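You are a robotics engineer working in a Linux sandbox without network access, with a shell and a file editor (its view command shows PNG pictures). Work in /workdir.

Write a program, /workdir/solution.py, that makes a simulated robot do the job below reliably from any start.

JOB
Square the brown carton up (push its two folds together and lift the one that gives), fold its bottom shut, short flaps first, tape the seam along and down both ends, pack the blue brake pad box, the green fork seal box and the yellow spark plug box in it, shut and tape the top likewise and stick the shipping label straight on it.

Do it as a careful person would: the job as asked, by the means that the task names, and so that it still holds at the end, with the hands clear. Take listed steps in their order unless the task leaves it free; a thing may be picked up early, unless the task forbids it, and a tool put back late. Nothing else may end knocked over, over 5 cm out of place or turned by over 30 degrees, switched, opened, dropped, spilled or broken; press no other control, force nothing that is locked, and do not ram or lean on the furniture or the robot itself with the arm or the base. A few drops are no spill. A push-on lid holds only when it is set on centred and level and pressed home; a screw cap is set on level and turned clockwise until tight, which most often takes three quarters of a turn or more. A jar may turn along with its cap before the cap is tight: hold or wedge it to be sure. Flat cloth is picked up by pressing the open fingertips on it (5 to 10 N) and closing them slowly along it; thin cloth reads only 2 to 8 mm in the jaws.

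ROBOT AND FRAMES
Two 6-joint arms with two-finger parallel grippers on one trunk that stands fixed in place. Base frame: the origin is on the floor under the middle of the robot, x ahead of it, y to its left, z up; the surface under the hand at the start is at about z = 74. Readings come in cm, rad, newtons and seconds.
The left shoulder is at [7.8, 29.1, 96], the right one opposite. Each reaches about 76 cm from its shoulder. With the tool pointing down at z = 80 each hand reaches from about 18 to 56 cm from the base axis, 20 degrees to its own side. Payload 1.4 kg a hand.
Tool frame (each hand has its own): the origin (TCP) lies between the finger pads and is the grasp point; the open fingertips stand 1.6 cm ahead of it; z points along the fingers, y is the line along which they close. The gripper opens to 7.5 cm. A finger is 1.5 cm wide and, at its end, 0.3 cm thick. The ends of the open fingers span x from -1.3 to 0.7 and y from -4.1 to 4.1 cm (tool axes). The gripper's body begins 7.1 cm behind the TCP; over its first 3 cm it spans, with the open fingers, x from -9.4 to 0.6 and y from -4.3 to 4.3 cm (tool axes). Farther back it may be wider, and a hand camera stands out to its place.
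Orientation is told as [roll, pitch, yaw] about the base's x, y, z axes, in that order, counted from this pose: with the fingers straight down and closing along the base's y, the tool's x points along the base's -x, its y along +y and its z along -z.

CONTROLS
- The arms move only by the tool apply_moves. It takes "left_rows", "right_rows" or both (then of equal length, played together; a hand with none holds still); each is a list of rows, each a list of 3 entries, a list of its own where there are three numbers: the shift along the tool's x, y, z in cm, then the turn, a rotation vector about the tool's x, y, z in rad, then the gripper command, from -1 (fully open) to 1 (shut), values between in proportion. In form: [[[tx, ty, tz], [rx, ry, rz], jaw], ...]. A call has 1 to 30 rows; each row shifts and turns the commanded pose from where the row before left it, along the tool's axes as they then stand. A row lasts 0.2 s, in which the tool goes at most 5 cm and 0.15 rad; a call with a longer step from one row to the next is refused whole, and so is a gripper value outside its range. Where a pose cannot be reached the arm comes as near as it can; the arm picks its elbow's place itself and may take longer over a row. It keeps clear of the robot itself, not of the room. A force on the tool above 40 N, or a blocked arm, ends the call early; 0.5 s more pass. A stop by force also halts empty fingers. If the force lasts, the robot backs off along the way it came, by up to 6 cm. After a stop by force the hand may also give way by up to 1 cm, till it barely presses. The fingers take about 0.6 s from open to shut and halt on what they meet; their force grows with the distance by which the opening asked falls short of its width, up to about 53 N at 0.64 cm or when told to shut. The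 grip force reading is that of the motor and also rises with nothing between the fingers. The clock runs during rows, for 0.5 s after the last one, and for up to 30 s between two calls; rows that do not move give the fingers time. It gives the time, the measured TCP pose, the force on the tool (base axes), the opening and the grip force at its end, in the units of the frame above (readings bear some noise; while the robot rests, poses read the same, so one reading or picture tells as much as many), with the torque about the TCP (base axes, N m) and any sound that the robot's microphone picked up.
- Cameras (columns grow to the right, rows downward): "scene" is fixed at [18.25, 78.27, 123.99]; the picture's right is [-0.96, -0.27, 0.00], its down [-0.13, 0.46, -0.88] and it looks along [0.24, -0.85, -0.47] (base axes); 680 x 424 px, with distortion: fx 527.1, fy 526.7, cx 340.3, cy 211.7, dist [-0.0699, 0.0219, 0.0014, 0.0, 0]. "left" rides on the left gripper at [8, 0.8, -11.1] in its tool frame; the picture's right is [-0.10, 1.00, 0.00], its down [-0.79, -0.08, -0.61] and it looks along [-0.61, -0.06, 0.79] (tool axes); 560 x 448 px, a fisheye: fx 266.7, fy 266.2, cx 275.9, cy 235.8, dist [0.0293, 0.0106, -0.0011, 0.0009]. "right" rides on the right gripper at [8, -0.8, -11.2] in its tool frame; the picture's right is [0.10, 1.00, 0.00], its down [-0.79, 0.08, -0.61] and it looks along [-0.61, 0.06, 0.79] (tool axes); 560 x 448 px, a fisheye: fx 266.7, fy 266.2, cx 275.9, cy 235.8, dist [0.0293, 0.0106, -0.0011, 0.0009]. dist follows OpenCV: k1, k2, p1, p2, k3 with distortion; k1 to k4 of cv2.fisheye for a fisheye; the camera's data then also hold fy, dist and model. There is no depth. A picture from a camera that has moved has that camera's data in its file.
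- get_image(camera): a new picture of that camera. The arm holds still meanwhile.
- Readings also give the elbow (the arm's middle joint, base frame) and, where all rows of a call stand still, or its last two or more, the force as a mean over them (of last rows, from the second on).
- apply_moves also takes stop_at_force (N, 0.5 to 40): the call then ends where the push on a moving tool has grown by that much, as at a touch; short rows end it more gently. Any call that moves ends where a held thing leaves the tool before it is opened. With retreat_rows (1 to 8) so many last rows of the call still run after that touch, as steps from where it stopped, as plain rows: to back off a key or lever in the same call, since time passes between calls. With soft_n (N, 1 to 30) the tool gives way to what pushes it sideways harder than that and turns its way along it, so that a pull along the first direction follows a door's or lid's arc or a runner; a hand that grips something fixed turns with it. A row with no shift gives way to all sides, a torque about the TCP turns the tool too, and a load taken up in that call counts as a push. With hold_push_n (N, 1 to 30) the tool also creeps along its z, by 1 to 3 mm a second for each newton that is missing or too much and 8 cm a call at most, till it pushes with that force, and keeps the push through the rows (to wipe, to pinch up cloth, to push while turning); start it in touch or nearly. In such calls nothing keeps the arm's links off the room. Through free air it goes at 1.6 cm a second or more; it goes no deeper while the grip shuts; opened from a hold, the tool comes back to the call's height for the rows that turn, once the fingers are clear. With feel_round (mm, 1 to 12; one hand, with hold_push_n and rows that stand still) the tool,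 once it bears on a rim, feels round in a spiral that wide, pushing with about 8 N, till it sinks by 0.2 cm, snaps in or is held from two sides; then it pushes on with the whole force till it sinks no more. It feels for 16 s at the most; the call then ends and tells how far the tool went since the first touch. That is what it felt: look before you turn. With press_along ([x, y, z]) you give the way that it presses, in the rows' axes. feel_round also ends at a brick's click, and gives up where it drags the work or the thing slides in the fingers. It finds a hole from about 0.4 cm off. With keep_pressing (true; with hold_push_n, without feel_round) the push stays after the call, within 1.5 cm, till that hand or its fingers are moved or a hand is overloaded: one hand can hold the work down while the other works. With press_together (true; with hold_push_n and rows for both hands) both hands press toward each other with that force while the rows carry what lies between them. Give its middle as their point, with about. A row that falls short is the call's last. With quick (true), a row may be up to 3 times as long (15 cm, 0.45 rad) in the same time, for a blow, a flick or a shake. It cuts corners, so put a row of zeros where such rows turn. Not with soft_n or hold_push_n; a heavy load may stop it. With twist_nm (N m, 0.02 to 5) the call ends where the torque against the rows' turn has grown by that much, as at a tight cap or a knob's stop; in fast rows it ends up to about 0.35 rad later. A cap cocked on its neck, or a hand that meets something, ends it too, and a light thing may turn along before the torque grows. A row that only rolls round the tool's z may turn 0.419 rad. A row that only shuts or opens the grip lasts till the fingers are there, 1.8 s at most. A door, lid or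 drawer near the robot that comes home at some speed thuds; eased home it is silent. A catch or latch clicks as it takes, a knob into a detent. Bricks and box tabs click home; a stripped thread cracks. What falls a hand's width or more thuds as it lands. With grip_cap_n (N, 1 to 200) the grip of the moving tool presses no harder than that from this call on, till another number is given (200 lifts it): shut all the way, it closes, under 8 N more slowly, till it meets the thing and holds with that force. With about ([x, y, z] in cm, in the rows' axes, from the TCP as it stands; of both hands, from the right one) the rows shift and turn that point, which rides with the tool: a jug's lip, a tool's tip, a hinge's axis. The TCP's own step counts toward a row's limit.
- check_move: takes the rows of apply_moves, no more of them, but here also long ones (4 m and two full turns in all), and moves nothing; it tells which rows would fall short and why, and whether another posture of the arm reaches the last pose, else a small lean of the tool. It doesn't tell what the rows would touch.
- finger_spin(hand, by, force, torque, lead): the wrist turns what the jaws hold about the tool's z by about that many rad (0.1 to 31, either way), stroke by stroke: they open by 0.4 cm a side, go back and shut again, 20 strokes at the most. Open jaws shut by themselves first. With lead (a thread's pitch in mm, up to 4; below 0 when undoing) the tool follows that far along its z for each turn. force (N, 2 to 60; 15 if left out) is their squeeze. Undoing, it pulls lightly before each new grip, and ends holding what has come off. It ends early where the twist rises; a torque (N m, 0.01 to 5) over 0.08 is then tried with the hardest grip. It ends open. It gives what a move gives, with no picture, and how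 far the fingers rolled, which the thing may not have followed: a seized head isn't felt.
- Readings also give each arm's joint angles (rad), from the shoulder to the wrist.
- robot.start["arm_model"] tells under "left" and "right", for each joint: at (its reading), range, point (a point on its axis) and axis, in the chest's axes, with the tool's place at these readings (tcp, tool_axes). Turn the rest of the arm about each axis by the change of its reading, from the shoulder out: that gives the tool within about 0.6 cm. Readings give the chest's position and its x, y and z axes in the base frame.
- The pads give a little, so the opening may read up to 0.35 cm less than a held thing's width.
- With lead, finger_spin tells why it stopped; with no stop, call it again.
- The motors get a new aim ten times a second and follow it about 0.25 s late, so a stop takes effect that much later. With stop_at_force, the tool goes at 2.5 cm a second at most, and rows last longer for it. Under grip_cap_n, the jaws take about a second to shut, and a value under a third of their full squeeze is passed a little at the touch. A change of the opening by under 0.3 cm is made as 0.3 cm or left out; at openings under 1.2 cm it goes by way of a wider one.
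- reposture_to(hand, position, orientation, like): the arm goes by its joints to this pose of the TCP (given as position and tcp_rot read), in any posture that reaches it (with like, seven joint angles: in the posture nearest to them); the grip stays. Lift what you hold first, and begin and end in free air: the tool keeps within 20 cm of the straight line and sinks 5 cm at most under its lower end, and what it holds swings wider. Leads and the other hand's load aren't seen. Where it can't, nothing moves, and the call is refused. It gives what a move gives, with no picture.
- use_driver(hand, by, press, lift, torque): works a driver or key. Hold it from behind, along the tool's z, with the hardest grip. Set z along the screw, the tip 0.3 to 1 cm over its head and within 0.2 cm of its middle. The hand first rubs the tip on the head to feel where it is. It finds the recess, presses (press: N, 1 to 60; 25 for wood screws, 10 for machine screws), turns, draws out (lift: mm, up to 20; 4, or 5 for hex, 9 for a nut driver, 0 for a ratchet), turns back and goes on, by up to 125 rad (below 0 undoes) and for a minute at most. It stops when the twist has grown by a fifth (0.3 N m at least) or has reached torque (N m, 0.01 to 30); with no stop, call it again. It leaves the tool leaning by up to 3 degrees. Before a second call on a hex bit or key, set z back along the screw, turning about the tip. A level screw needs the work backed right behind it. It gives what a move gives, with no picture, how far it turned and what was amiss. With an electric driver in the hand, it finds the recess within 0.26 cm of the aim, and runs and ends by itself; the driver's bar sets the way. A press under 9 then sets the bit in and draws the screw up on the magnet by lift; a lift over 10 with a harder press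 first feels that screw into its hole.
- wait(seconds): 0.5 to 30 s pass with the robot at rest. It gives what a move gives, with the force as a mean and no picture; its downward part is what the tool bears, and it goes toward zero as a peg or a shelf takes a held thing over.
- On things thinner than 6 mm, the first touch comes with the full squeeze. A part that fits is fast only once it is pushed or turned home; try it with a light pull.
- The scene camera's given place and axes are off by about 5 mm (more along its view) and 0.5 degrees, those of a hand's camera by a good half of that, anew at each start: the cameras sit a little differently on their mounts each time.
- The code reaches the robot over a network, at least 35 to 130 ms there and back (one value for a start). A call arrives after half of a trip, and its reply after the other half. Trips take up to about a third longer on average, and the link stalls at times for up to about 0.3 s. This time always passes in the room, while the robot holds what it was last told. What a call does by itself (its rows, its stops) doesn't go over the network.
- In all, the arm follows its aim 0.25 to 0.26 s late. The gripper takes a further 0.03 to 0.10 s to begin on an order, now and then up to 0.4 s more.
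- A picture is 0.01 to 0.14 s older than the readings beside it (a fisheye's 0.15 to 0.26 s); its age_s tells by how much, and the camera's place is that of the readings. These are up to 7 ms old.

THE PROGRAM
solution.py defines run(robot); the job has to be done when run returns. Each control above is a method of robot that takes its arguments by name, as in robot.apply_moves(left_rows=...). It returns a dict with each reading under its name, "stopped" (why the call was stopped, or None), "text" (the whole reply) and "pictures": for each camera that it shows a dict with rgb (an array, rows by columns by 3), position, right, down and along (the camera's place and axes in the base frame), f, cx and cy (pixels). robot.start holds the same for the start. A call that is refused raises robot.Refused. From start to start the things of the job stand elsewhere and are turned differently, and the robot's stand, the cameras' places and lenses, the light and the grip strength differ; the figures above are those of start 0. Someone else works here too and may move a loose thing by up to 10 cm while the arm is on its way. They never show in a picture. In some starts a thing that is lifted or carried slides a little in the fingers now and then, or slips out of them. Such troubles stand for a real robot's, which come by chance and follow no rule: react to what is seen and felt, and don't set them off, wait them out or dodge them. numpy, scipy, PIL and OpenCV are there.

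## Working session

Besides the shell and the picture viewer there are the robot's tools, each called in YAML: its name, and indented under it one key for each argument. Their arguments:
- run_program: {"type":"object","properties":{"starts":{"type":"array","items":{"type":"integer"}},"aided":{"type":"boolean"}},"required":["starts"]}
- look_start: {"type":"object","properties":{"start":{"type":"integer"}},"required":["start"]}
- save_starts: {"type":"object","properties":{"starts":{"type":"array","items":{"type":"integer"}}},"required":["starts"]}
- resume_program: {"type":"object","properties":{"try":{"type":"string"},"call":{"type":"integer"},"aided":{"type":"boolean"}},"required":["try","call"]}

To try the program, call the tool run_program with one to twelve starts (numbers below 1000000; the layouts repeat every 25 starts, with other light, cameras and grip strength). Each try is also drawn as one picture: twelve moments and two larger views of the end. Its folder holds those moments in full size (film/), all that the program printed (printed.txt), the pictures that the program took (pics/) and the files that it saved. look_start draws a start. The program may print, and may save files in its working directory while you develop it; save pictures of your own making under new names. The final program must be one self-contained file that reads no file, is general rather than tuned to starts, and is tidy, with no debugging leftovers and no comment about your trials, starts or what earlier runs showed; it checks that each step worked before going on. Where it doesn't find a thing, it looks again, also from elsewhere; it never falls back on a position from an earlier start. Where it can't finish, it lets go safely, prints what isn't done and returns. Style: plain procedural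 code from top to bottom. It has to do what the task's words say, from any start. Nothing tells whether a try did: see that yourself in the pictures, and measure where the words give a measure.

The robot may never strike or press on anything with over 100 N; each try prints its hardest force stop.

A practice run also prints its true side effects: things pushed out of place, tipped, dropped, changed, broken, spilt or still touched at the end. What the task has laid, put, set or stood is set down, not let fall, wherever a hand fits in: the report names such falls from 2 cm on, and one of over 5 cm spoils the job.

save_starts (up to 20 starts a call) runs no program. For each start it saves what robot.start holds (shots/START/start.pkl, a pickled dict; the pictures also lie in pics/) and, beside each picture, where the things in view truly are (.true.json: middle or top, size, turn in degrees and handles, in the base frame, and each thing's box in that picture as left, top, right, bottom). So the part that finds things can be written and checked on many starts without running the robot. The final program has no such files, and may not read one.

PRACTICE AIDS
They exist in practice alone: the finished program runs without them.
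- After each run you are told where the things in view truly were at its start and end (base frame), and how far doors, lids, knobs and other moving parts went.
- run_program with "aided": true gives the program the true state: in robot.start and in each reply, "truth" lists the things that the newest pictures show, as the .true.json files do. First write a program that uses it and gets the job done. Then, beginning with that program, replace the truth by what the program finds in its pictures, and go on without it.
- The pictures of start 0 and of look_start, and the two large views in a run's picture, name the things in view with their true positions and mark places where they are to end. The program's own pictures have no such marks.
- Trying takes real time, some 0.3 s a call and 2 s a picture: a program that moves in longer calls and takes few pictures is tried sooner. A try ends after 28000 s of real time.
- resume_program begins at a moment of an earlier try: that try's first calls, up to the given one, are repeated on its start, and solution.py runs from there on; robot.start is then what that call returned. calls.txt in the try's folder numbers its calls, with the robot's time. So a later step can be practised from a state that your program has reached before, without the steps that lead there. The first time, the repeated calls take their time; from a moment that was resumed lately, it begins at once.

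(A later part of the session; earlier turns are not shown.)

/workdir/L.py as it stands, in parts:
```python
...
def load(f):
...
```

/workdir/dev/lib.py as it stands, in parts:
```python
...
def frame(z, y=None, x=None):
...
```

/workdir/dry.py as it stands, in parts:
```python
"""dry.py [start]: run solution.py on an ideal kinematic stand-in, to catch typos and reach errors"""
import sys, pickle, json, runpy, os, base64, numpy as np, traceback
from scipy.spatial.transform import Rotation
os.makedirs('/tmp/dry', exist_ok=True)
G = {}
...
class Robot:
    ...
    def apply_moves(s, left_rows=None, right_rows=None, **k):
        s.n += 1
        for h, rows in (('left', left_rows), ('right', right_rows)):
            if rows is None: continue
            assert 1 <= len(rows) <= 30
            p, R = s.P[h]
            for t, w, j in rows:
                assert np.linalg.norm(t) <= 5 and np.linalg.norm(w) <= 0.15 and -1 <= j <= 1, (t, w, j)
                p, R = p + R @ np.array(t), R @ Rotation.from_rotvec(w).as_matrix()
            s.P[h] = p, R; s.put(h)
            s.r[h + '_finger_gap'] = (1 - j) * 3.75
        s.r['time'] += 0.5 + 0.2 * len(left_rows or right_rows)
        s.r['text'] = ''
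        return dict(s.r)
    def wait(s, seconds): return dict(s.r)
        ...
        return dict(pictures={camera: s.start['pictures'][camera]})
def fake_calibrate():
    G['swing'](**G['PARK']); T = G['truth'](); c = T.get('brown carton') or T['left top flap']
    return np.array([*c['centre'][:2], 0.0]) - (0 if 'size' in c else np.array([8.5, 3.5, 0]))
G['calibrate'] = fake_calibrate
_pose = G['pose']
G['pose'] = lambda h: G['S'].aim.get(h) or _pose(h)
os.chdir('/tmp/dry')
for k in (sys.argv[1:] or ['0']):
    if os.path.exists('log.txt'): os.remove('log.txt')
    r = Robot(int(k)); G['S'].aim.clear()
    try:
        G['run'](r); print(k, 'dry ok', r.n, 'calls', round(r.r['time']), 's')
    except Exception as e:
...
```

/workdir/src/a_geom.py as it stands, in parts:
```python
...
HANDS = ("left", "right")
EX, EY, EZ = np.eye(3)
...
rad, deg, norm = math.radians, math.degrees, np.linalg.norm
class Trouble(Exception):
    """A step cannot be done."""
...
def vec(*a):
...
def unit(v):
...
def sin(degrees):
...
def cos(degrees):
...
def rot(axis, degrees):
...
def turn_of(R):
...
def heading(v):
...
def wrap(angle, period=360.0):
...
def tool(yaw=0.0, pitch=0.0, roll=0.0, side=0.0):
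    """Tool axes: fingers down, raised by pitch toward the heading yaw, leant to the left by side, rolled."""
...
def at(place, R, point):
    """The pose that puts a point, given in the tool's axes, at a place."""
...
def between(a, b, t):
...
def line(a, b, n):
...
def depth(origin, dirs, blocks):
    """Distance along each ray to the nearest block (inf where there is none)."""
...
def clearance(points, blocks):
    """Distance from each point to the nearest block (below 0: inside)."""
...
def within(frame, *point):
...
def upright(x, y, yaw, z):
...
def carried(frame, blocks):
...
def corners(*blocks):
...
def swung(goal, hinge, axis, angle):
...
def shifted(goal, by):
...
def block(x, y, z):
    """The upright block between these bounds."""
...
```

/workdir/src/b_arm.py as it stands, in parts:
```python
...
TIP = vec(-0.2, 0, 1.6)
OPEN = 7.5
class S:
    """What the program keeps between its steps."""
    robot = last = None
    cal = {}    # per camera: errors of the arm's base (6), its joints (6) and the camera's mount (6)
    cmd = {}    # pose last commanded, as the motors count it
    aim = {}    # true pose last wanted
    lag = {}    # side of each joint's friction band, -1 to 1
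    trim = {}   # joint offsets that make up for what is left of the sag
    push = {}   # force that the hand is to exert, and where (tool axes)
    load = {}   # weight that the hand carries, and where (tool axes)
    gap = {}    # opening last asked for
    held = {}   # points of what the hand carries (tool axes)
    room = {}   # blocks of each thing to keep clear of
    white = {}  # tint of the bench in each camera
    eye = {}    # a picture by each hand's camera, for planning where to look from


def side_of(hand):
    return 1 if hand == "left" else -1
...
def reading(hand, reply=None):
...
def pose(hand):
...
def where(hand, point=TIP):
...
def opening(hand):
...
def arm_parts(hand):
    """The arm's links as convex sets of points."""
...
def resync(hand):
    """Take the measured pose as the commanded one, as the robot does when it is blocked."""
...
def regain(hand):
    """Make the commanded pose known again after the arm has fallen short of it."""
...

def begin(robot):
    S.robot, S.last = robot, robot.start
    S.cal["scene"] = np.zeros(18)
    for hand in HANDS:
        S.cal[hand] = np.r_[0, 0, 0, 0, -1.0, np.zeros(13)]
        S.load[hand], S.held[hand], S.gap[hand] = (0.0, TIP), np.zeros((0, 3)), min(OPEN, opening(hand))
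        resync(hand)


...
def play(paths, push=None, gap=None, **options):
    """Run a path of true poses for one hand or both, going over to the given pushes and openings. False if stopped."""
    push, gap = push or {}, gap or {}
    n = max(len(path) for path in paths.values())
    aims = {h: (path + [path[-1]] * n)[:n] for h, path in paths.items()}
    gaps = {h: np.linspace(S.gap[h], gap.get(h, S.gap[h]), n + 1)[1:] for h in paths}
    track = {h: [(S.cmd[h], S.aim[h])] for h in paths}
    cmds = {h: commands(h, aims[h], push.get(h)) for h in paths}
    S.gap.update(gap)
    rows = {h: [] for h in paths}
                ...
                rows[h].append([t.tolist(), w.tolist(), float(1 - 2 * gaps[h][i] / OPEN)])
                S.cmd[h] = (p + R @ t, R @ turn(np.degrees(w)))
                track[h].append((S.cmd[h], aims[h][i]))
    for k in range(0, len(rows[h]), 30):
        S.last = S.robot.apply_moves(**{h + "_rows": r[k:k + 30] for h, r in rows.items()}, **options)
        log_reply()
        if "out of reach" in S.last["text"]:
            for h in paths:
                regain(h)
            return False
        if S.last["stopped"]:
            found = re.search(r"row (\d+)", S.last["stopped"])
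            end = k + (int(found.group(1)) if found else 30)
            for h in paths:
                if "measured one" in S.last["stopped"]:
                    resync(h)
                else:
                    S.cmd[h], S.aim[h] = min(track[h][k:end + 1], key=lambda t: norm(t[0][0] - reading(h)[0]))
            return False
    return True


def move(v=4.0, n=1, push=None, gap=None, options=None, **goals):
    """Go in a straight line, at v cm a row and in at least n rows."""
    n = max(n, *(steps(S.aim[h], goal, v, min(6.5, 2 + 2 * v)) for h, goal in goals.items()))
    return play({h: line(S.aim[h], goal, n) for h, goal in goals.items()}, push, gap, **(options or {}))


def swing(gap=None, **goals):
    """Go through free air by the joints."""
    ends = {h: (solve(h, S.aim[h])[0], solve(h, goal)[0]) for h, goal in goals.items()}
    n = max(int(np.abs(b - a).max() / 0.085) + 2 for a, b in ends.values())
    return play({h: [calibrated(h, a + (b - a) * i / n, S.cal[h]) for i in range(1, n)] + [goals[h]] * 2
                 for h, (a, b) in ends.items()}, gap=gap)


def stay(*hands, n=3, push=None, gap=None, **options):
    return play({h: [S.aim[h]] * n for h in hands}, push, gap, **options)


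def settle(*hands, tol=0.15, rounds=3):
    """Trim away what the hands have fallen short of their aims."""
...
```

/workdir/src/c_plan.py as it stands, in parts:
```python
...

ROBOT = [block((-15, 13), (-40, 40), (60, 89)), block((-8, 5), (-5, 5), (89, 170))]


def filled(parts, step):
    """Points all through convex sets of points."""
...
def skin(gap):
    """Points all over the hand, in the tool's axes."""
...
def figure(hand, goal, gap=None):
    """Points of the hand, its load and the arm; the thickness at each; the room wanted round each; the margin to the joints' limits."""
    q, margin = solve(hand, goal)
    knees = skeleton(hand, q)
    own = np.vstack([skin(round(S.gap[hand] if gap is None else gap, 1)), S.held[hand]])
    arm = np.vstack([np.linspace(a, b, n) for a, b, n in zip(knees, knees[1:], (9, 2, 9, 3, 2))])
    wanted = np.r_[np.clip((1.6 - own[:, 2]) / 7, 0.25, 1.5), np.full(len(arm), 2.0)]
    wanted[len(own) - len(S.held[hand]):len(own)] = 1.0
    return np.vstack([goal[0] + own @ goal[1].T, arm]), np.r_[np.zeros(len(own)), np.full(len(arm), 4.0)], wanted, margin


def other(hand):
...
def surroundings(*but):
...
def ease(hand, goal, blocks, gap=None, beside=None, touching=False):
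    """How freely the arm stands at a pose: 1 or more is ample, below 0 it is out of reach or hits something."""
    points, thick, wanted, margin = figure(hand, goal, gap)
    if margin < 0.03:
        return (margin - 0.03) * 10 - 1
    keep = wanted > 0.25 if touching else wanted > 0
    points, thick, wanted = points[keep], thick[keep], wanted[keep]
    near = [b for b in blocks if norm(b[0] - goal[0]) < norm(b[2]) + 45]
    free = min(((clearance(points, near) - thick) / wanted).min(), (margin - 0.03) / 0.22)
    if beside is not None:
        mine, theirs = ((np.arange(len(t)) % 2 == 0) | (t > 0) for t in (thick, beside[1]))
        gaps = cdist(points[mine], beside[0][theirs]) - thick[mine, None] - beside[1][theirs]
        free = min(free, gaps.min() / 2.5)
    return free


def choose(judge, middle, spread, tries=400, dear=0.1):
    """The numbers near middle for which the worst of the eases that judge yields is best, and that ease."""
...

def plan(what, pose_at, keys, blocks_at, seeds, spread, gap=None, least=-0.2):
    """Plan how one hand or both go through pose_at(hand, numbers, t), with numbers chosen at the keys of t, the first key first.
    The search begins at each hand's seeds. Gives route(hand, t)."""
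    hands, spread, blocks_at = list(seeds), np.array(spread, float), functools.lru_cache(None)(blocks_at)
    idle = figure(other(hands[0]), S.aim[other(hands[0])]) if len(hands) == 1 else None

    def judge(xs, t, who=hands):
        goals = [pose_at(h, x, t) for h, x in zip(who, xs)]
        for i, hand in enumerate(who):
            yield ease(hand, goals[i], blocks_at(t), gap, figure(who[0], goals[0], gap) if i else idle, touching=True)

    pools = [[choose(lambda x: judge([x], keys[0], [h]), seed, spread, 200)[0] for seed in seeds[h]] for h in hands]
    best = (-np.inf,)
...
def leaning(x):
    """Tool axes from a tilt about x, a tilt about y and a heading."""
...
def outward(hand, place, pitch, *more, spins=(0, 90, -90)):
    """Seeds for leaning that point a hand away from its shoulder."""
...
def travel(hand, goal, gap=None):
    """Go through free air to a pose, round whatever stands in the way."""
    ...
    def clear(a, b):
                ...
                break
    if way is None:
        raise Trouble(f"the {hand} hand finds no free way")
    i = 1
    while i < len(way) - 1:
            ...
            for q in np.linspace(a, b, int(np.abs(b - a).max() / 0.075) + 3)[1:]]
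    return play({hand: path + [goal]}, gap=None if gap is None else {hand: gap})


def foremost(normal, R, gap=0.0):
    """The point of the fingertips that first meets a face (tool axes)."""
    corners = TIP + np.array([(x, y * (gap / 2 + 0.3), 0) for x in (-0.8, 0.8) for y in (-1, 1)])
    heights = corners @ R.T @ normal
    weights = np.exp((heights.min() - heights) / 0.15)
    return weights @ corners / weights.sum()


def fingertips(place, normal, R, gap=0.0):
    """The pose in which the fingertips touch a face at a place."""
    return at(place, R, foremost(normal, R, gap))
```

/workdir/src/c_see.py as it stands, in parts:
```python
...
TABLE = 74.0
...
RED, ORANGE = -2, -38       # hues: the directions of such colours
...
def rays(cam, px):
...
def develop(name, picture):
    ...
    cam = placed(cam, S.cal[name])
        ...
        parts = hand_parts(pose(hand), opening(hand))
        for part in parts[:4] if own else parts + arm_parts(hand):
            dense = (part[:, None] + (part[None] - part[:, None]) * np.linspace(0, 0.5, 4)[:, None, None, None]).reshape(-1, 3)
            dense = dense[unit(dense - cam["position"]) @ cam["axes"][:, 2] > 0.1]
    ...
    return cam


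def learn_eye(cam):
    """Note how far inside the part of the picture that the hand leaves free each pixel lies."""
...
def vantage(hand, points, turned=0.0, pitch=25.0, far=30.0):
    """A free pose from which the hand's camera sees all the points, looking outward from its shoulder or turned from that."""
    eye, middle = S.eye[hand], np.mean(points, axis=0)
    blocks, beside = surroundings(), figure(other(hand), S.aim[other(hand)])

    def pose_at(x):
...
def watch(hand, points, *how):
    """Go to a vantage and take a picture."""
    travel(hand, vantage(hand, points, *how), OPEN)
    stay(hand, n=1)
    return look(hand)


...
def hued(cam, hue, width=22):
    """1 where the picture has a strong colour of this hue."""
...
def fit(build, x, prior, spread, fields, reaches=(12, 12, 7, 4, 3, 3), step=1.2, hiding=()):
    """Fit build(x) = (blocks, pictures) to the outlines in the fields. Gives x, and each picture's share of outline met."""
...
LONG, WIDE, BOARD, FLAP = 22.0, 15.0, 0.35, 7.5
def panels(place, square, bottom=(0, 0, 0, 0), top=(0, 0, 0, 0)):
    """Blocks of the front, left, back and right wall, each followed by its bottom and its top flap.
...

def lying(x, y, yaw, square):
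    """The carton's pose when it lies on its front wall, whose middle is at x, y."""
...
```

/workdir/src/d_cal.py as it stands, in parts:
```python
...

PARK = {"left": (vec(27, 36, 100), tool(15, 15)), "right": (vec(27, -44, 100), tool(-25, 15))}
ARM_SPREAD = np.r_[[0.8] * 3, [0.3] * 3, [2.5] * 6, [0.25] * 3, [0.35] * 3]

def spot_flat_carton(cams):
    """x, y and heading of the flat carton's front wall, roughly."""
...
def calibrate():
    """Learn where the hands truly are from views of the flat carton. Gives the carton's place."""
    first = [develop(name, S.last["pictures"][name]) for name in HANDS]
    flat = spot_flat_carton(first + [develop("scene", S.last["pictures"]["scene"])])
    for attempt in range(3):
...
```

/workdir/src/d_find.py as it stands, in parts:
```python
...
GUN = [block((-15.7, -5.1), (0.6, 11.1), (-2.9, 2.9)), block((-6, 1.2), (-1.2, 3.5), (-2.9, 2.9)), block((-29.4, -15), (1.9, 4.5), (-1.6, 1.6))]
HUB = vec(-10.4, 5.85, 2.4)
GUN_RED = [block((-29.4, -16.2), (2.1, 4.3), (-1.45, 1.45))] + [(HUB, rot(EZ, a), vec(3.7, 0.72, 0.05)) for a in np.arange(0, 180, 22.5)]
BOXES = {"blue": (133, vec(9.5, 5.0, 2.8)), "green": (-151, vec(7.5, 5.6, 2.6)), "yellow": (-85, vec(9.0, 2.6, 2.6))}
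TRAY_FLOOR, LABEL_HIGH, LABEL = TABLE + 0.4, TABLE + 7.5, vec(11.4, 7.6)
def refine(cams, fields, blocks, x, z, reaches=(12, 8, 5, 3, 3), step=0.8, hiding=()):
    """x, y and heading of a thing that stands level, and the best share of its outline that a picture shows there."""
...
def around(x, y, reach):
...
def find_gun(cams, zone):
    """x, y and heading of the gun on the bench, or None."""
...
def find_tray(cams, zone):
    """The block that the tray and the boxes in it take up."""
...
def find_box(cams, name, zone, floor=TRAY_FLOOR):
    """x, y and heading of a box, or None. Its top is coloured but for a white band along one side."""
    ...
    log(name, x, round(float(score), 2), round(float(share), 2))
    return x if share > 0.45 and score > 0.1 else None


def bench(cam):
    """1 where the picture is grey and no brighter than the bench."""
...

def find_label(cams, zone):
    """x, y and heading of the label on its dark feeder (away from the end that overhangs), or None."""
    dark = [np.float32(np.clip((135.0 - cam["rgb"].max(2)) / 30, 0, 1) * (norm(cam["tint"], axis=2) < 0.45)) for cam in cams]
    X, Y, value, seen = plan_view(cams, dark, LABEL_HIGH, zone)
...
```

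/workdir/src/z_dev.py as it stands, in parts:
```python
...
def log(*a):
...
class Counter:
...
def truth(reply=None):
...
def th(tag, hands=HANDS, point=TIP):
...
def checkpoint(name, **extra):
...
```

```bash
cd /workdir; cp -r src src_old; python3 - <<'E'
s=open('src/b_arm.py').read()
s=s.replace('''    held = {}   # points of what the hand carries (tool axes)
''','''    held = {}   # points of what the hand carries (tool axes)
    thing = {}  # name of what the hand carries
''')
s=s.replace('''    eye = {}    # a picture by each hand's camera, for planning where to look from
''','''    eye = {}    # a picture by each hand's camera, for planning where to look from
    spot = {}   # x, y and heading of each loose thing where it was last seen or set down
    place = shape = None    # the carton's pose; its corner angle and the angles of its lower and upper flaps
''')
s=s.replace('''        S.load[hand], S.held[hand], S.gap[hand] = (0.0, TIP), np.zeros((0, 3)), min(OPEN, opening(hand))
        resync(hand)
''','''        S.gap[hand] = min(OPEN, opening(hand))
        carry(hand, None)
        resync(hand)
''')
s=s.replace('''def begin(robot):''','''def carry(hand, name, points=np.zeros((0, 3)), load=(0.0, TIP)):
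    S.thing[hand], S.held[hand], S.load[hand] = name, points, load


def begin(robot):''')
s=s.replace('''going over to the given pushes and openings. False if stopped."""''','''going over to the given pushes and openings."""''')
s=s.replace('''                regain(h)
            return False
''','''                regain(h)
            raise Trouble("an arm fell short of its way")
''')
s=s.replace('''key=lambda t: norm(t[0][0] - reading(h)[0]))
            return False
    return True
''','''key=lambda t: norm(t[0][0] - reading(h)[0]))
            raise Trouble("a move was " + S.last["stopped"])
''')
s=s.replace("    return play({h: line(","    play({h: line(").replace("    return play({h: [calibrated","    play({h: [calibrated").replace("                 for h, (a, b) in ends.items()}, gap=gap)","          for h, (a, b) in ends.items()}, gap=gap)").replace("    return play({h: [S.aim[h]] * n","    play({h: [S.aim[h]] * n")
s+='''

def rest(seconds):
    S.last = S.robot.wait(seconds=seconds)


def miss(hand):
    """How far the point that pushes is from where it should be."""
    return where(hand, S.push[hand][1]) - within(S.aim[hand], *S.push[hand][1])


def shut(hand, force, thinnest, thickest):
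    """Close the fingers; is something of this thickness between them?"""
    stay(hand, n=7, gap={hand: 0}, grip_cap_n=force)
    stay(hand)
    return thinnest <= opening(hand) <= thickest
'''
open('src/b_arm.py','w').write(s)

s=open('src/c_plan.py').read()
s=s.replace('''skin(round(S.gap[hand] if gap is None else gap, 1))''','''skin(round(max(S.gap[hand], opening(hand) * bool(S.thing[hand])) if gap is None else gap, 1))''')
s=s.replace('''    free = min(((clearance(points, near) - thick) / wanted).min(), (margin - 0.03) / 0.22)
''','''    free = min(((clearance(points, near) - thick) / wanted).min(), (margin - 0.03) / 0.22,
               (clearance(points[thick == 0], [SHOULDER[hand]]).min() - 3.5) / 2.5)
''')
s=s.replace('''block((-8, 5), (-5, 5), (89, 170))]
''','''block((-8, 5), (-5, 5), (89, 170))]
SHOULDER = {"left": block((3, 9), (27, 33), (89, 98)), "right": block((3, 9), (-33, -27), (89, 98))}
PARK = {"left": (vec(27, 36, 100), tool(15, 15)), "right": (vec(27, -44, 100), tool(-25, 15))}
''')
s=s.replace('''def plan(what, pose_at''','''def decide(what, judge, middle, spread, least=-0.3):
    x, worst = choose(judge, middle, spread)
    log("decide", what, x, round(float(worst), 2))
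    if worst < least:
        raise Trouble(f"there is no room to {what}")
    return x


def mate(hand):
    return figure(other(hand), S.aim[other(hand)])


def plan(what, pose_at''')
s=s.replace("idle = figure(other(hands[0]), S.aim[other(hands[0])]) if","idle = mate(hands[0]) if")
s=s.replace("blocks, beside = surroundings(), figure(other(hand), S.aim[other(hand)])\n    gaps = {S.gap[hand], S.gap[hand] if gap is None else gap}","blocks, beside = surroundings(), mate(hand)\n    gaps = {None, gap}")
s=s.replace("    return play({hand: path + [goal]}, gap=None if gap is None else {hand: gap})","""    play({hand: path + [goal]}, gap=None if gap is None else {hand: gap})


def make_room(hand, *goals):
    \"\"\"Park the other hand if it is in the way of these poses.\"\"\"
    if min(ease(hand, goal, ROBOT, OPEN, mate(hand)) - ease(hand, goal, ROBOT, OPEN) for goal in goals) < -0.01:
        travel(other(hand), PARK[other(hand)])


def approach(hand, goal, gap=None, point=TIP):
    \"\"\"Travel to a pose and come to rest there, ready to push with a point of the tool.\"\"\"
    travel(hand, goal, gap)
    S.push[hand] = (np.zeros(3), point)
    settle(hand)


def let_go():
    \"\"\"Stop pushing, open the hands that carry nothing, and draw both back a little.\"\"\"
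    for hand in HANDS:
        try:
            p, R = pose(hand)
            move(n=4, push={hand: np.zeros(3)}, gap={} if S.thing[hand] else {hand: min(OPEN, opening(hand) + 2)}, **{hand: (p, R)})
            ways = [(p + 5 * unit(way), R) for way in (EZ, -R[:, 2], EZ - R[:, 2], EZ - EX)]
            move(v=1, **{hand: max(ways, key=lambda goal: ease(hand, goal, surroundings(), None, mate(hand)))})
        except Trouble:
            pass


def attempt(step, *args, tries=4):
    \"\"\"Do a step; where it goes wrong, let go and begin it afresh.\"\"\"
    for left in reversed(range(tries)):
        try:
            log("==", step.__name__, *[a for a in args if np.ndim(a) == 0] if not any(isinstance(a, tuple) for a in args) else "")
            return step(*args)
        except Trouble as trouble:
            log("TROUBLE", trouble)
            let_go()
            if not left:
                raise""")
open('src/c_plan.py','w').write(s)

s=open('src/d_cal.py').read()
s=s.replace('''PARK = {"left": (vec(27, 36, 100), tool(15, 15)), "right": (vec(27, -44, 100), tool(-25, 15))}
''','')
s=s.replace('''    flat = spot_flat_carton(first + [''','''    for cam in first:
        learn_eye(cam)
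    flat = spot_flat_carton(first + [''')
open('src/d_cal.py','w').write(s)

s=open('src/c_see.py').read()
s=s.replace("blocks, beside = surroundings(), figure(other(hand), S.aim[other(hand)])","blocks, beside = surroundings(), mate(hand)")
s=s.replace('''        for part in parts[:4] if own else parts + arm_parts(hand):
''','''        load = [pose(hand)[0] + S.held[hand][::len(S.held[hand]) // 60 + 1] @ pose(hand)[1].T] if S.thing[hand] and not own else []
        for part in parts[:4] if own else parts + arm_parts(hand) + load:
''')
s=s.replace('''    travel(hand, vantage(hand, points, *how), OPEN)
    stay(hand, n=1)
    return look(hand)
''','''    travel(hand, vantage(hand, points, *how), OPEN)
    stay(hand, n=1)
    return look(hand)
''')
s=s.replace('''def lying(x, y, yaw, square):''','''def resting(place, shape):
    """The pose lowered or raised onto the bench."""
    return shifted(place, EZ * (TABLE - min(c[2] - np.abs(A[2]) @ s for c, A, s in panels(place, *shape))))


def lying(x, y, yaw, square):''')
open('src/c_see.py','w').write(s)

s=open('src/d_find.py').read()
s=s.replace("block((-29.4, -16.2), (2.1, 4.3), (-1.45, 1.45))","block((-29.3, -16.7), (2.15, 4.25), (-1.35, 1.35))")
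s=s.replace("return x if share > 0.45 and score > 0.1 else None","return x if share > 0.3 and score > 0.35 else None")
a=s.index('def bench(cam):'); b=s.index('def find_label')
s=s[:a]+'''def brightness(cam):
    """Each pixel's brightness beside the bench's."""
    light = cam["rgb"][..., 1].astype(np.float32)
    return light / np.percentile(light[(norm(cam["tint"], axis=2) < 0.15) & (cam["free"] > 0) & (light > 90)], 75)


def bench(cam):
    """1 where the picture is grey and no brighter than the bench."""
    light = brightness(cam)
    return np.float32(np.clip((0.25 - norm(cam["tint"], axis=2)) / 0.1, 0, 1) * np.clip(np.minimum((1.1 - light) / 0.05, (light - 0.5) / 0.2), 0, 1))


def whiteness(cam):
    light = cv2.morphologyEx(np.float32(brightness(cam) * (norm(cam["tint"], axis=2) < 0.25)), cv2.MORPH_CLOSE, np.ones((5, 5)))
    return np.clip((light - 0.5) / 0.6, 0, 1)


'''+s[b:]
s=s.replace('''np.clip((135.0 - cam["rgb"].max(2)) / 30, 0, 1)''','''np.clip((0.75 - brightness(cam)) / 0.12, 0, 1)''')
s+='''

# ---------------------------------------------------------------- finding the carton

def cardboard(cam):
    """1 where the picture shows the carton or tape."""
    a, b = cv2.GaussianBlur(cam["tint"], (0, 0), 1.0).transpose(2, 0, 1)
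    hue, strength = np.degrees(np.arctan2(b, a)), np.hypot(a, b)
    ends = np.minimum(hue + 74, np.interp(strength, (0.45, 0.6), (-36, -46)) - hue)
    return np.float32(np.clip(ends / 8 + 0.5, 0, 1) * np.clip((strength - 0.1) / 0.2, 0, 1))


def note_carton(place, shape):
    S.place, S.shape, S.room["carton"] = place, shape, panels(place, *shape)


def with_flaps(shape, angles):
    return shape[0], shape[1], tuple(angles.get(k, a) for k, a in enumerate(shape[2]))


def find_carton(cams, place, shape, loose=(), squares=()):
    """The carton's pose and shape near the expected ones, and how well they fit (1: wholly).
    The upper flaps named in loose may stand at other angles, and the corner at any of the angles in squares."""
    fields, hiding = [cardboard(cam) for cam in cams], [b for name in ("feeder", "gun") for b in S.room.get(name, [])]

    def model(x):
        now = with_flaps((x[3], *shape[1:]), dict(zip(loose, x[4:])))
        return resting((place[0] + (x[0], x[1], 0), rot(EZ, x[2]) @ place[1]), now), now

    views = []
    for cam, field in zip(cams, fields):
        v, u = np.nonzero(cam["free"][::9, ::9] > 0.5)
        dirs = rays(cam, 9.0 * np.column_stack([u, v]))
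        keep = np.isfinite(depth(cam["position"], dirs, [(place[0], np.eye(3), vec(30, 34, 16))])) | (norm(cam["position"] - place[0]) < 45)
        keep &= np.isinf(depth(cam["position"], dirs, hiding))
        views.append((cam["position"], dirs[keep], 2 * field[9 * v, 9 * u][keep] - 1, min(1.0, 100 / max(1, np.sum(field[9 * v, 9 * u][keep])))))

    def covered(x):
        now = model(x)
        return [(values[np.isfinite(depth(origin, dirs, panels(now[0], *now[1])))], w) for origin, dirs, values, w in views]

    x = prior = vec(0, 0, 0, shape[0], *(shape[2][k] for k in loose))
    worth = lambda x: sum(values.sum() * w for values, w in covered(x)) - 0.15 * norm(x[:3] / (1, 1, 3))
    for size in (4, 2, 1):
        for i, offsets in ((3, np.array(squares) - x[3]), (1, size * np.arange(-3, 4)), (0, size * np.arange(-3, 4)), (2, 2.5 * size * np.arange(-3, 4))):
            x = max([x] + [x + d * np.eye(len(x))[i] for d in offsets], key=worth)

    def build(x):
        now, errors = model(x[:len(prior)]), x[len(prior):].reshape(-1, 3)
        return panels(now[0], *now[1]), [dict(cam, position=cam["position"] + e) for cam, e in zip(cams, errors)]

    start = np.r_[x, np.zeros(3 * len(cams))]
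    spread = np.r_[1, 1, 3, 1.5, np.full(len(loose), 6), np.repeat([0.15 if cam["name"] == "scene" else 0.05 for cam in cams], 3)]
    x, shares = fit(build, start, start, spread, fields, (18, 12, 7, 4, 3, 3), hiding=hiding)
    x = x[:len(prior)]
    inside = [np.mean(values > 0) for values, _ in covered(x) if len(values) > 15]
    log("carton", x, shares, np.array(inside), *dev_carton(*model(x)))
    return *model(x), min(np.sort(shares)[-2:].mean() / 0.7, (np.mean(inside or [0]) - 0.6) / 0.3, 1.0)


def survey(loose=(), squares=()):
    """Look at the carton with the scene's camera and with each free hand, from elsewhere if need be."""
    free = [hand for hand in HANDS if not S.thing[hand]]
    for turned, far in ((0, 32), (25, 40), (-20, 42)):
        for hand in free:
            travel(hand, vantage(hand, corners(*S.room["carton"]), turned * side_of(hand), 40, far), OPEN)
        stay(*HANDS, n=1)
        place, shape, quality = find_carton([look(name) for name in S.cal], S.place, S.shape, loose, squares)
        if quality > 0.6:
            return note_carton(place, shape)
    raise Trouble("the carton was not found")


def confirm(limit=1.0):
    """Look at the carton from where the hands are, and give up the step if it is not where it was."""
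    place, shape, quality = find_carton([look(name) for name in S.cal], S.place, S.shape)
    moved = norm(place[0] - S.place[0]) + 0.15 * norm(turn_of(place[1] @ S.place[1].T))
    if quality > 0.6:
        note_carton(place, shape)
        if moved > limit:
            raise Trouble("the carton has moved")
'''
open('src/d_find.py','w').write(s)
E
cat > src/e_carton.py <<'E'


# ---------------------------------------------------------------- squaring the carton and turning it over

FAR, LEFT, NEAR, RIGHT = range(4)
STAND = (np.zeros(3), np.column_stack([EZ, EY, -EX]))
TOP = 5.3
STRAIGHT, SHUT = (0, 0, 0, 0), (90, 90, 90, 90)


def world(goal):
    """A pose given from the carton's middle, with z up and y toward its left end, in the robot's frame."""
    G = rot(EZ, heading(S.place[1][:, 1]) - 90)
    return S.place[0] + G @ goal[0], G @ goal[1]


def way(*direction):
    return world((np.zeros(3), np.eye(3)))[1] @ vec(*direction)


def square_up():
    """Push the two folds together, lift the right one as it gives, and bend the walls on past square so that they stay so."""
    survey(squares=range(2, 136, 12))
    if 74 < S.shape[0] < 106:
        return
    start = max(2.0, S.shape[0])
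    lean = lambda: WIDE * vec(0, -cos(S.shape[0]), sin(S.shape[0]))
    base = lambda: (S.place[0] - S.place[1] @ lean() / 2 - BOARD * EZ, S.place[1])
    on = lambda point, R, tip: at(within(base(), *point), base()[1] @ R, tip)
    fixed = surroundings("carton", "table")

    def left_pose(x, y=11.2, up=0.0):
        R = tool(0, x[0], 0, -30)
        low = (TIP + (0.8, 0.3, 0), TIP + (-0.8, 0.3, 0), TIP + (0.8, -0.3, 0))
        return on((-2.5, y, up - min((R @ (p - low[2]))[2] for p in low)), R, low[2])

    def right_pose(x, angle, out=0.0, up=0.0):
        return on((-2.5, -11.1 - out - WIDE * cos(angle), 0.45 + up + WIDE * sin(angle)), tool(0, x[0], 0, 30), vec(0.6, 0.95, 1.6))

    def nest(angle, r=15.2, slid=0.0):
        R = rot(EX, min(50, 90 - angle / 2)) @ tool(0, 28)
        return on((-1, -11 - slid - r * cos(angle), 0.5 + r * sin(angle)), R, vec(0, 0, 1.6 - 1.5 / math.tan(rad(angle / 2))))

    xl = decide("hold the left fold", lambda x: (ease("left", left_pose(x, 12, up), fixed, 0, touching=True) for up in (0, 5)), (15,), (15,))
    xr = decide("lift the right fold", lambda x: (ease("right", right_pose(x, a), fixed, 1.3, touching=True) for a in (2, 62)), (8,), (10,))
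    over = lambda slid: corners(*panels(lying(*within(base(), 0, -slid, 0)[:2], heading(base()[1][:, 0]), 135), 135)[3:6])
    room = lambda slid: clearance(filled([over(slid)[8 * k:8 * k + 8] for k in range(3)], 1.5), fixed).min()
    slid = next((d for d in range(0, 13, 2) if room(d) > 2.5), 12)
    make_room("left", left_pose(xl, 12, 5))
    approach("left", left_pose(xl, 12, 4), 0)
    approach("right", right_pose(xr, start, 1, 4), 1.3)
    confirm()
    move(v=1, left=left_pose(xl, 12, 1.5), right=right_pose(xr, start, 1, 1.5))
    settle(*HANDS)
    down = 2.5 * (start < 5)
    pushes = lambda left, right: dict(left=base()[1] @ left, right=base()[1] @ right)
    move(v=0.4, left=left_pose(xl, 12), right=right_pose(xr, start, 0.9), push=pushes((0, 0, -4), (0, 0, -down)))
    move(v=0.3, left=left_pose(xl), right=right_pose(xr, start), push=pushes((0, -5, -4), (0, 5, -down))); th('in')
    if start < 8:
        move(n=4, left=left_pose(xl), right=right_pose(xr, start + 0.8), push=pushes((0, -14, -5), (0, 14, 0.4))); th('F')
        move(n=5, left=left_pose(xl), right=right_pose(xr, 8), push=pushes((0, -20, -5), (0, 20, 0.6))); th('a8')
    before = max(8, start)
    for angle, force in ((18, 18), (32, 13), (48, 9), (62, 6)):
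        if angle > before:
            f = force * unit(vec(0, LONG + WIDE * cos(angle), -WIDE * sin(angle))) - 0.5 * EZ
            play(dict(left=[left_pose(xl)], right=[right_pose(xr, a) for a in np.linspace(before, angle, 7)[1:]]), pushes((0, -f[1], -5), f)); th('a%d' % angle)
            before = angle
            if miss("right") @ base()[1][:, 1] > 3.5 or abs(miss("left")[1]) > 2.5:
                raise Trouble("a finger slipped off the carton's fold")
    move(n=8, right=nest(68), gap=dict(right=3), push=dict(right=base()[1] @ (0, 2, -3))); th('nest')
    move(n=4, left=left_pose(xl, 11.0, 1.8), right=nest(72), push=pushes((0, -2, 0), (0, 0, -4))); th('up')
    if slid:
        play(dict(left=[left_pose(xl, 11.0 - d, 1.8) for d in np.linspace(0, slid, slid + 3)], right=[nest(72, slid=d) for d in np.linspace(0, slid, slid + 3)]),
             pushes((0, -4.5, 0), (0, 0.5, -4))); th('slid')

    def sweep(a, b, force):
        f = force * vec(0, cos(b), -sin(b)) + 1.5 * vec(0, sin(b), cos(b))
        play(dict(right=[nest(t, slid=slid) for t in np.linspace(a, b, int((b - a) / 3) + 2)[1:]]), dict(right=base()[1] @ f)); th('a%d' % b, ['right'])

    sweep(72, 78, 8)
    move(n=3, left=left_pose(xl, 14 - slid, 5), push=dict(left=np.zeros(3)))
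    S.room["carton"] = panels(lying(*within(base(), 0, -slid, 0)[:2], heading(base()[1][:, 0]), 90), 90)
    travel("left", PARK["left"])
    sweep(78, 95, 8)
    sweep(95, 118, 7)
    angle = 118
    while angle < 138 and where("right", vec(0, 0, 1.0))[2] > TABLE + 11.6:
        sweep(angle, angle + 4, 6)
        angle += 4
    rest(8); th('held')
    play(dict(right=[nest(t, 15.2 + 0.06 * (angle - t), slid) for t in np.linspace(angle, 80, 18)]), dict(right=np.zeros(3)))
    move(v=2, right=nest(80, 24, slid)); th('free')
    note_carton(lying(*within(base(), 0, -slid, 0)[:2], heading(base()[1][:, 0]), 86), (86, STRAIGHT, STRAIGHT))
    survey(squares=range(2, 136, 12))
    if not 74 < S.shape[0] < 106:
        raise Trouble("the carton does not stay square")


def work_place(flat):
    """x, y and heading of the carton where both arms can work on it, clear of the tray and the feeder."""
    x, things = max(46, flat[0] - 5), [b for name in ("tray", "feeder") for b in S.room.get(name, [])] or ROBOT
    room = lambda y: clearance(filled([corners((vec(x, y, TABLE), rot(EZ, 125), vec(11.4, 9, 1)))], 1.5), things).min()
    return x, next((y for y in range(-23, -36, -1) if room(y) > 2.5), -36), 125


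def tipped(place, shape, x, y, yaw):
    """The carton's pose at x, y after a quarter turn about its length, away from the robot."""
    along = place[1][:, 1]
    return resting((vec(x, y, 0), rot(EZ, yaw - heading(along)) @ rot(along, 90) @ place[1]), shape)


def shift_carton(end, force=8.0):
    """Clamp the carton's end walls between the hands and take it to another pose.
    It is clamped over its middle as it is to stand, so that its own weight turns it the same way as the hands do."""
    shape, up = S.shape, end[1].T @ EZ
    blocks = panels((np.zeros(3), np.eye(3)), *shape)
    middle = np.average([c for c, _, _ in blocks], axis=0, weights=[s[0] * s[1] for _, _, s in blocks])
    pivot = np.clip(middle + up * 5, -vec(3.6, 0, 5), vec(3.6, 0, 5)) * (1, 0, 1)
    turns = abs(S.place[1][2] @ up) < 0.7

    def stages():
        return [S.place] + [shifted(resting(between(S.place, end, t), shape), EZ) for t in np.linspace(0, 1, 21)] + [end]

    places, share = stages(), np.r_[0, np.linspace(0, 1, 21), 1]
    normal = lambda hand, k: places[k][1][:, 1] * side_of(hand)

    def pose_at(hand, x, k, off=0.0):
        s, n = side_of(hand), normal(hand, k)
        R = tool(heading(s * n) - 90, x[0] + (x[1] - x[0]) * share[k], x[2], -s * x[3])
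        return fingertips(within(places[k], *pivot) + n * (LONG / 2 + BOARD + off - pivot[2] / math.tan(rad(shape[0])) * s), n, R, OPEN)

    routes, fixed = {}, surroundings("carton")
    for hand in HANDS:
        def judge(x):
            yield (x[0] - x[1]) / 60 if turns else 2 - abs(x[0] - x[1]) / 8
            for k, off in ((-1, 3), (0, 3), (-1, 0), (0, 0), (11, 0), (5, 0), (17, 0)):
                yield ease(hand, pose_at(hand, x, k, off), fixed + panels(places[k], *shape), OPEN, touching=True)
        routes[hand] = functools.partial(pose_at, hand, decide("clamp the carton", judge, (70, -10, 0, 25) if turns else (35, 35, 0, 25), (15, 20, 15, 10)))
    squeeze = lambda k, f: {h: -f * normal(h, k) + 0.5 * EZ * (k not in (0, -1)) for h in HANDS}
    make_room("left", routes["left"](0, 3))
    for hand in HANDS:
        approach(hand, routes[hand](0, 3), OPEN, foremost(normal(hand, 0), routes[hand](0)[1], OPEN))
    confirm()
    places = stages()
    move(v=1, **{h: routes[h](0, 0.6) for h in HANDS})
    settle(*HANDS)
    move(v=0.3, n=4, **{h: routes[h](0) for h in HANDS}, push=squeeze(0, force)); th('clamp')
    play({h: line(routes[h](0), routes[h](1), 2) + [routes[h](k) for k in range(2, 12)] for h in HANDS}, squeeze(11, force)); th('half')
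    note_carton(end, shape)
    play({h: [routes[h](k) for k in range(12, 22)] for h in HANDS}, squeeze(-2, force)); th('turned')
    move(v=0.3, **{h: routes[h](-1) for h in HANDS}, push=squeeze(-1, force)); th('down')
    move(n=4, **{h: routes[h](-1, 0.4) for h in HANDS}, push=squeeze(-1, 0))
    move(v=1, **{h: routes[h](-1, 3) for h in HANDS}); th('free')


def tip_over(work, wanted):
    """Give the carton a quarter turn, which leaves its x pointing as wanted: up (1), down (-1) or level (0)."""
    if abs(S.place[1][2, 0] - wanted) > 0.5:
        before = S.place
        try:
            survey()
            shift_carton(tipped(S.place, S.shape, *work))
            survey()
        except Trouble:
            let_go()
            if S.place is not before and abs(S.place[1][2, 0] - wanted) < 0.5:
                note_carton(resting((S.place[0], rot(S.place[1][:, 1], -90) @ S.place[1]), S.shape), S.shape)
            raise


def stand_up(work):
    """Turn the lying carton onto the end that points away from the robot; from then on its x points up."""
    attempt(tip_over, work, -1)
    note_carton((S.place[0], S.place[1] @ rot(EY, 180)), (180 - S.shape[0], S.shape[2], S.shape[1]))
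E
cat > src/f_flaps.py <<'E'


# ---------------------------------------------------------------- folding the flaps

def hinge(flap):
    """The middle of an upper flap's hinge, and the direction into the carton there."""
    c, A, s = panels(STAND, *S.shape)[3 * flap]
    return c + s[0] * EZ, A[:, 2]


def carton_with(angles):
    return panels(S.place, *with_flaps(S.shape, angles))


def note_flaps(angles):
    note_carton(S.place, with_flaps(S.shape, angles))


def hold_carton(hand):
    """Pinch the upright near flap from above, toward the hand's own end. Gives the pose to leave by."""
    along = side_of(hand) * EY
    blocks = surroundings("carton") + [b for i, b in enumerate(S.room["carton"]) if i != 3 * NEAR + 2]
    pose_at = lambda x, up=0.0: world((hinge(NEAR)[0] + (FLAP - 1.5 + up) * EZ + x[1] * along, tool(-90, x[0])))

    def judge(x):
        yield (9.5 - x[1]) / 2
        yield (x[1] - 4) / 2
        for up in (0, 4):
            yield ease(hand, pose_at(x, up), blocks, 3.0, touching=True)

    x = decide("hold the carton", judge, (30 * side_of(hand), 7), (25, 2))
    make_room(hand, pose_at(x), pose_at(x, 4))
    approach(hand, pose_at(x, 4), 3.0)
    confirm()
    move(v=1, **{hand: pose_at(x)})
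    settle(hand)
    if not shut(hand, 25, 0.12, 0.8):
        raise Trouble("the near flap is not between the fingers")
    th('pinch')
    return pose_at(x, 4)


def release(hand, leave):
    stay(hand, gap={hand: 3.0})
    move(v=1, **{hand: leave})


def crimp(flap, limit, held):
    """With the right hand astride a short flap's hinge, take the flap down into the carton and pinch it toward its wall,
    so that it springs back to about level. While the carton is held, the flap is first pushed over from upright."""
    left = np.sign(hinge(flap)[1][1])
    gap = lambda angle: np.interp(angle, (90, 123, 135, 152), (7.2, 6.4, 3.8, 2.1))

    def pose_at(x, angle, up=0.0):
        middle, inward = hinge(flap)
        r = np.interp(angle, (50, 90, 123, 135, 152), (6, 5.2, 5.7, 4.5, 3.6))
        tip = middle + r * sin(angle) * inward + (r * cos(angle) + up) * EZ - x[2] * EX
        return world(at(tip, tool(heading(left * inward) - 90, x[0], 0, left * x[1]), TIP + left * gap(angle) / 2 * EY))

    fixed, beside = surroundings("carton"), mate("right") if held else None

    def judge(x):
        yield (22 - x[1]) / 5
        yield 5.5 - abs(x[2])
        for angle, up in ((limit, 0), (123, 0), (90, 5)) + ((-15, 0), (45, 0)) * held:
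            yield ease("right", pose_at(x, angle, up), fixed + carton_with({flap: max(angle, 0)}), gap(angle), beside, True)

    x = decide("fold a short flap", judge, (5, 12, 3), (10, 6, 2))
    if not held:
        make_room("right", pose_at(x, 90), pose_at(x, 90, 5))
    approach("right", pose_at(x, -15) if held else pose_at(x, 90, 5), gap(0), TIP + left * 3 * EY)
    if held:
        for a, b in ((-15, 30), (30, 60), (60, 90)):
            push = 3.5 * (way(*hinge(flap)[1]) * cos(b) - EZ * sin(b))
            play(dict(right=[pose_at(x, t) for t in np.linspace(a, b, 9)[1:]]), dict(right=push)); th('a%d' % b)
    else:
        confirm()
        move(v=0.6, right=pose_at(x, 90), push=dict(right=-2.3 * EZ)); th('a90')
    for angle in (123, 135, limit):
        if norm(miss("right")) > 2.2:
            raise Trouble("a short flap does not give")
        move(v=0.6, n=4, right=pose_at(x, angle), gap=dict(right=gap(angle)), push=dict(right=-2.3 * EZ)); th('k%d' % angle)
    rest(10)
    move(n=5, right=pose_at(x, 123), gap=dict(right=gap(123)), push=dict(right=np.zeros(3)))
    move(v=1, right=pose_at(x, 90, 6), gap=dict(right=gap(90))); th('free')
    note_flaps({flap: 92})


def fold_right_flap(limit):
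    survey()
    leave = hold_carton("left")
    crimp(RIGHT, limit, True)
    release("left", leave)


def push_left_flap(limit=128):
    """The left hand pushes the left flap well over, so that it stays low enough to be crimped."""
    survey()
    leave = hold_carton("right")

    def face(angle, aside):
        middle, inward = hinge(LEFT)
        out = EZ * sin(angle) - inward * cos(angle)
        r = np.interp(angle, (30, 70, 120), (6.0, 6.5, 5.5))
        return world((middle + r * (inward * sin(angle) + EZ * cos(angle)) + out * BOARD / 2 - aside * EX, np.eye(3)))[0], way(*out)

    pose_at = lambda hand, x, angle: fingertips(*face(angle, np.interp(angle, (70, 110), (3.5, np.clip(x[3], -2, 2)))), leaning(x))
    fixed = surroundings("carton")
    route = plan("fold a short flap", pose_at, (limit, 100, 70, 30, -18), lambda a: fixed + carton_with({LEFT: max(a, 0)}),
                 {"left": outward("left", S.place[0], 35, 0)}, (20, 20, 35, 2), 0)
    approach("left", route("left", -18), 0)
    for a, b in ((-18, 40), (40, 90), (90, limit)):
        play(dict(left=[route("left", t) for t in np.linspace(a, b, 13)[1:]]), dict(left=-3.5 * face(b, 0)[1])); th('a%d' % b)
        if norm(miss("left")) > 3:
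            raise Trouble("a short flap does not give")
    rest(10)
    play(dict(left=[route("left", t) for t in np.linspace(limit, 45, 14)[1:]]), dict(left=np.zeros(3))); th('free')
    note_flaps({LEFT: 75})
    travel("left", PARK["left"])
    release("right", leave)


def crimp_left_flap(limit):
    survey()
    crimp(LEFT, limit, False)


def crease(flap, limit=84):
    """Pinch a long flap's left end and turn it about its hinge, bearing down on the carton meanwhile."""
    survey(loose=(FAR, NEAR))
    start = S.shape[2][flap]
    if start > 36:
        return

    def pose_at(x, angle, back=0.0):
        middle, inward = hinge(flap)
        return world(swung(at(middle + x[1] * EY + x[2] * EZ, tool(-90, x[0]), back * EZ), middle, np.cross(EZ, inward), angle))

    fixed, blocks = surroundings("carton"), S.room["carton"]

    def judge(x):
        yield (10.3 - x[1]) * 2
        yield (6.2 - x[2]) * 2
        yield (x[2] - 4) * 2
        for angle, back in ((limit, 0), (60, 0), (start, 4.5), (start, 0), (40, 0), (50, 4.5)):
            near = fixed + [blocks[3 * (2 - flap) + 2]] + (blocks[::3] if angle < 70 else [])
            yield 2 * ease("left", pose_at(x, angle, back), near, 3.0 if back else 0.3, touching=True)

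    x = decide("crease a long flap", judge, (75, 9.3, 5.5), (12, 0.7, 0.5), -0.6)
    make_room("left", pose_at(x, start), pose_at(x, limit))
    approach("left", pose_at(x, start, 4.5), 3.5)
    confirm()
    move(v=1, left=pose_at(x, start))
    settle("left")
    if not shut("left", 200, 0.1, 0.8):
        raise Trouble("a long flap is not between the fingers")
    p, R = S.aim["left"]
    S.push["left"] = (np.zeros(3), R.T @ (world((hinge(flap)[0] + x[1] * EY, R))[0] - p))
    stay("left", push=dict(left=-6 * EZ)); th('pinch', ['left'])
    for a, b in itertools.pairwise(np.linspace(start, limit, 4)):
        play(dict(left=[pose_at(x, t) for t in np.linspace(a, b, 8)[1:]])); th('a%d' % b, ['left'])
    rest(8)
    play(dict(left=[pose_at(x, t) for t in np.linspace(limit, 52, 8)[1:]]), dict(left=np.zeros(3)))
    stay("left", gap=dict(left=2.5))
    move(v=1, left=pose_at(x, 52, 4.5)); th('free', ['left'])
    note_flaps({flap: 48})
    survey(loose=(FAR, NEAR))
    if S.shape[2][flap] < 36:
        raise Trouble("a long flap has sprung back")


def fold_flaps(limit):
    attempt(fold_right_flap, limit)
    attempt(push_left_flap)
    attempt(crimp_left_flap, limit)
    attempt(crease, NEAR)
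    attempt(crease, FAR)
E
cat > src/g_tape.py <<'E'


# ---------------------------------------------------------------- the tape gun

# Two grips on the handle: the one that suits the gun as it is found, and the reverse one that suits the taping.
NEAR_GRIP, WORK_GRIP = (vec(-19.5, 3.2, 0), tool(0, 20)), (vec(-19.5, 3.2, 0), tool(180, -20))
ROLLER, GUN_HIGH = 1.15, TABLE + 2.9
END = LONG / 2 + BOARD + ROLLER


def gripping(gun, grip, up=0.0):
    return within(gun, *grip[0]) + up * EZ, gun[1] @ grip[1]


def in_tool(grip, points):
    return (points - grip[0]) @ grip[1]


def note_gun(x):
    S.spot["gun"], S.room["gun"] = x, carried(upright(*x, GUN_HIGH), GUN)


def seek_gun(x, y):
    """Look for the gun round a place, from elsewhere if need be."""
    S.room.pop("gun", None)
    for turned, reach in ((0, 15), (30, 20), (-20, 24)):
        zone = corners(block((x - reach, x + reach), (y - 0.8 * reach, y + 0.8 * reach), (GUN_HIGH, GUN_HIGH)))
        found = find_gun([watch("right", zone, turned, 25, 2 * reach)], around(x, y, reach + 18))
        if found is not None:
            return note_gun(found)
    raise Trouble("the tape gun was not found")


def take_gun(grip):
    if S.thing["right"]:
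        return
    seek_gun(*within(upright(*S.spot["gun"], 0), -14, 5, 0)[:2])
    approach("right", gripping(upright(*S.spot["gun"], GUN_HIGH), grip, 6), OPEN)
    cam = look("right"); keep(cam, 'gun%d' % S.robot.n)
    x, share = refine([cam], [hued(cam, RED, 17)], GUN_RED, S.spot["gun"], GUN_HIGH)
    log("gun again", x - S.spot["gun"], share)
    if share < 0.35:
        raise Trouble("the tape gun has moved")
    gun = upright(*x, GUN_HIGH)
    move(v=1, right=gripping(gun, grip))
    settle("right")
    if not shut("right", 200, 1.5, 2.8):
        raise Trouble("the tape gun's handle is not between the fingers")
    del S.room["gun"]
    carry("right", "gun", in_tool(grip, filled([corners(b) for b in GUN], 2.0)), (4.5, in_tool(grip, vec(-13, 4.5, 0))))
    S.push["right"] = (np.zeros(3), in_tool(grip, np.zeros(3)))
    move(v=1, right=gripping(gun, grip, 3)); th('gun', ['right'])
    keep(look("right"), 'held%d' % S.robot.n)


def put_gun(x, grip):
    gun = upright(*x, GUN_HIGH)
    travel("right", gripping(gun, grip, 3))
    settle("right")
    S.push["right"] = (np.zeros(3), S.load["right"][1])
    move(v=0.5, right=gripping(gun, grip), push=dict(right=-5 * EZ)); th('put', ['right'])
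    carry("right", None)
    S.push["right"] = (np.zeros(3), TIP)
    stay("right", n=5, gap=dict(right=OPEN))
    move(v=2, right=gripping(gun, grip, 6))
    note_gun(x)


def move_gun(x):
    """Take the gun in the near grip and set it down at x, y and heading."""
    take_gun(NEAR_GRIP)
    put_gun(x, NEAR_GRIP)
    seek_gun(*within(upright(*x, 0), -14, 5, 0)[:2])
    if norm(S.spot["gun"][:2] - x[:2]) > 3 or abs(wrap(S.spot["gun"][2] - x[2])) > 8:
        raise Trouble("the tape gun does not lie where it was put")


def gun_rest(flat, work):
    """A place for the gun out of the carton's way, where it can be taken in either grip."""
    base, blocks = lying(*flat, 2), surroundings("gun", "carton", "table")
    busy = [(within(base, 0, -18, 0), base[1], vec(14, 8, 9)), (vec(*work[:2], TABLE), rot(EZ, work[2]), vec(19, 13, 9))]
    points = filled([corners(b) for b in GUN], 3.0)

    def spot(x):
        return vec(*within(upright(*x, 0), *-NEAR_GRIP[0])[:2], x[2])

    def judge(x):
        gun = upright(*spot(x), GUN_HIGH)
        feet = gun[0] + corners(*GUN[:2]) @ gun[1].T
        yield min(feet[:, 0].min() - (flat[0] - 15), feet[:, 1].min() - (flat[1] - 63)) / 2
        yield clearance(gun[0] + points @ gun[1].T, busy + blocks).min() / 4
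        for grip, up in itertools.product((NEAR_GRIP, WORK_GRIP), (0, 6)):
            yield ease("right", gripping(gun, grip, up), blocks, OPEN)

    return spot(decide("set the gun down", judge, (flat[0] - 11, flat[1] - 50, 30), (5, 5, 15)))


# ---------------------------------------------------------------- taping

def taping(along, high, lean):
    """The tool's pose with the roller's axis this far along the seam and this high over the carton's top."""
    u, v = -EZ * cos(lean) - EY * sin(lean), EZ * sin(lean) - EY * cos(lean)
    return world(gripping((along * EY + (TOP + high) * EZ, np.column_stack([u, v, np.cross(u, v)])), WORK_GRIP))


def roll(along, high, lean, force=(0, 0, 0), v=0.5):
    """Move the roller, going over to a force; gives the sounds of the tape."""
    move(v=v, n=3, right=taping(along, high, lean), push=dict(right=way(*force)))
    G = world((np.zeros(3), np.eye(3)))[1]
    log('roll', along, high, lean, G.T @ miss("right"), np.round(G.T @ S.last['right_contact_force']), truth().get('brown carton', {}).get('centre'))


def press_shut(force=18):
    """Press both long flaps down with the left hand astride the seam."""
    pose_at = lambda x, high: world(at(vec(0, 5, TOP + high), tool(-90, x[0]), TIP))
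    blocks = surroundings("carton") + carton_with({FAR: 90, NEAR: 90})
    x = decide("press the flaps shut", lambda x: (ease("left", pose_at(x, high), blocks, OPEN, touching=True) for high in (0, 7)), (30,), (10,))
    approach("left", pose_at(x, 7), OPEN)
    confirm()
    move(v=1, left=pose_at(x, 3.8))
    move(v=0.4, left=pose_at(x, 1.5), gap=dict(left=6), push=dict(left=-0.7 * force * EZ)); th('p2', ['left'])
    move(v=0.4, left=pose_at(x, 0), gap=dict(left=4.5), push=dict(left=-force * EZ)); th('p3', ['left'])
    if miss("left")[2] > 1.2:
        raise Trouble("the long flaps do not shut")
    note_flaps({FAR: 90, NEAR: 90})
    confirm(3.0)


def steady(lean):
    """Bear on the top beyond the seam with the left hand, leaving the left end free for the gun."""
    pose_at = lambda x, high: fingertips(world((vec(x[3], x[4], TOP + high), np.eye(3)))[0], EZ, leaning(x))
    gun = [figure("right", taping(*a)) for a in ((END, -5.5, lean), (END, ROLLER + 0.6, lean), (10.3, ROLLER, lean))]
    blocks = surroundings()

    def judge(x):
        yield (6.8 - x[3]) / 1.5
        yield (9 - x[4]) / 2
        for beside in gun:
            yield ease("left", pose_at(x, 0), blocks, 0, beside, True)
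        yield ease("left", pose_at(x, 4), blocks, 0, gun[2], True)

    x = decide("steady the carton", judge, (*outward("left", S.place[0], 45, spins=(0,))[0], 4.5, 4), (20, 20, 60, 1, 3))
    return functools.partial(pose_at, x)


def tape(lean=45, down=5.8):
    """Run the gun's roller up the right end, along the seam and down the left end, and pull away to part the tape."""
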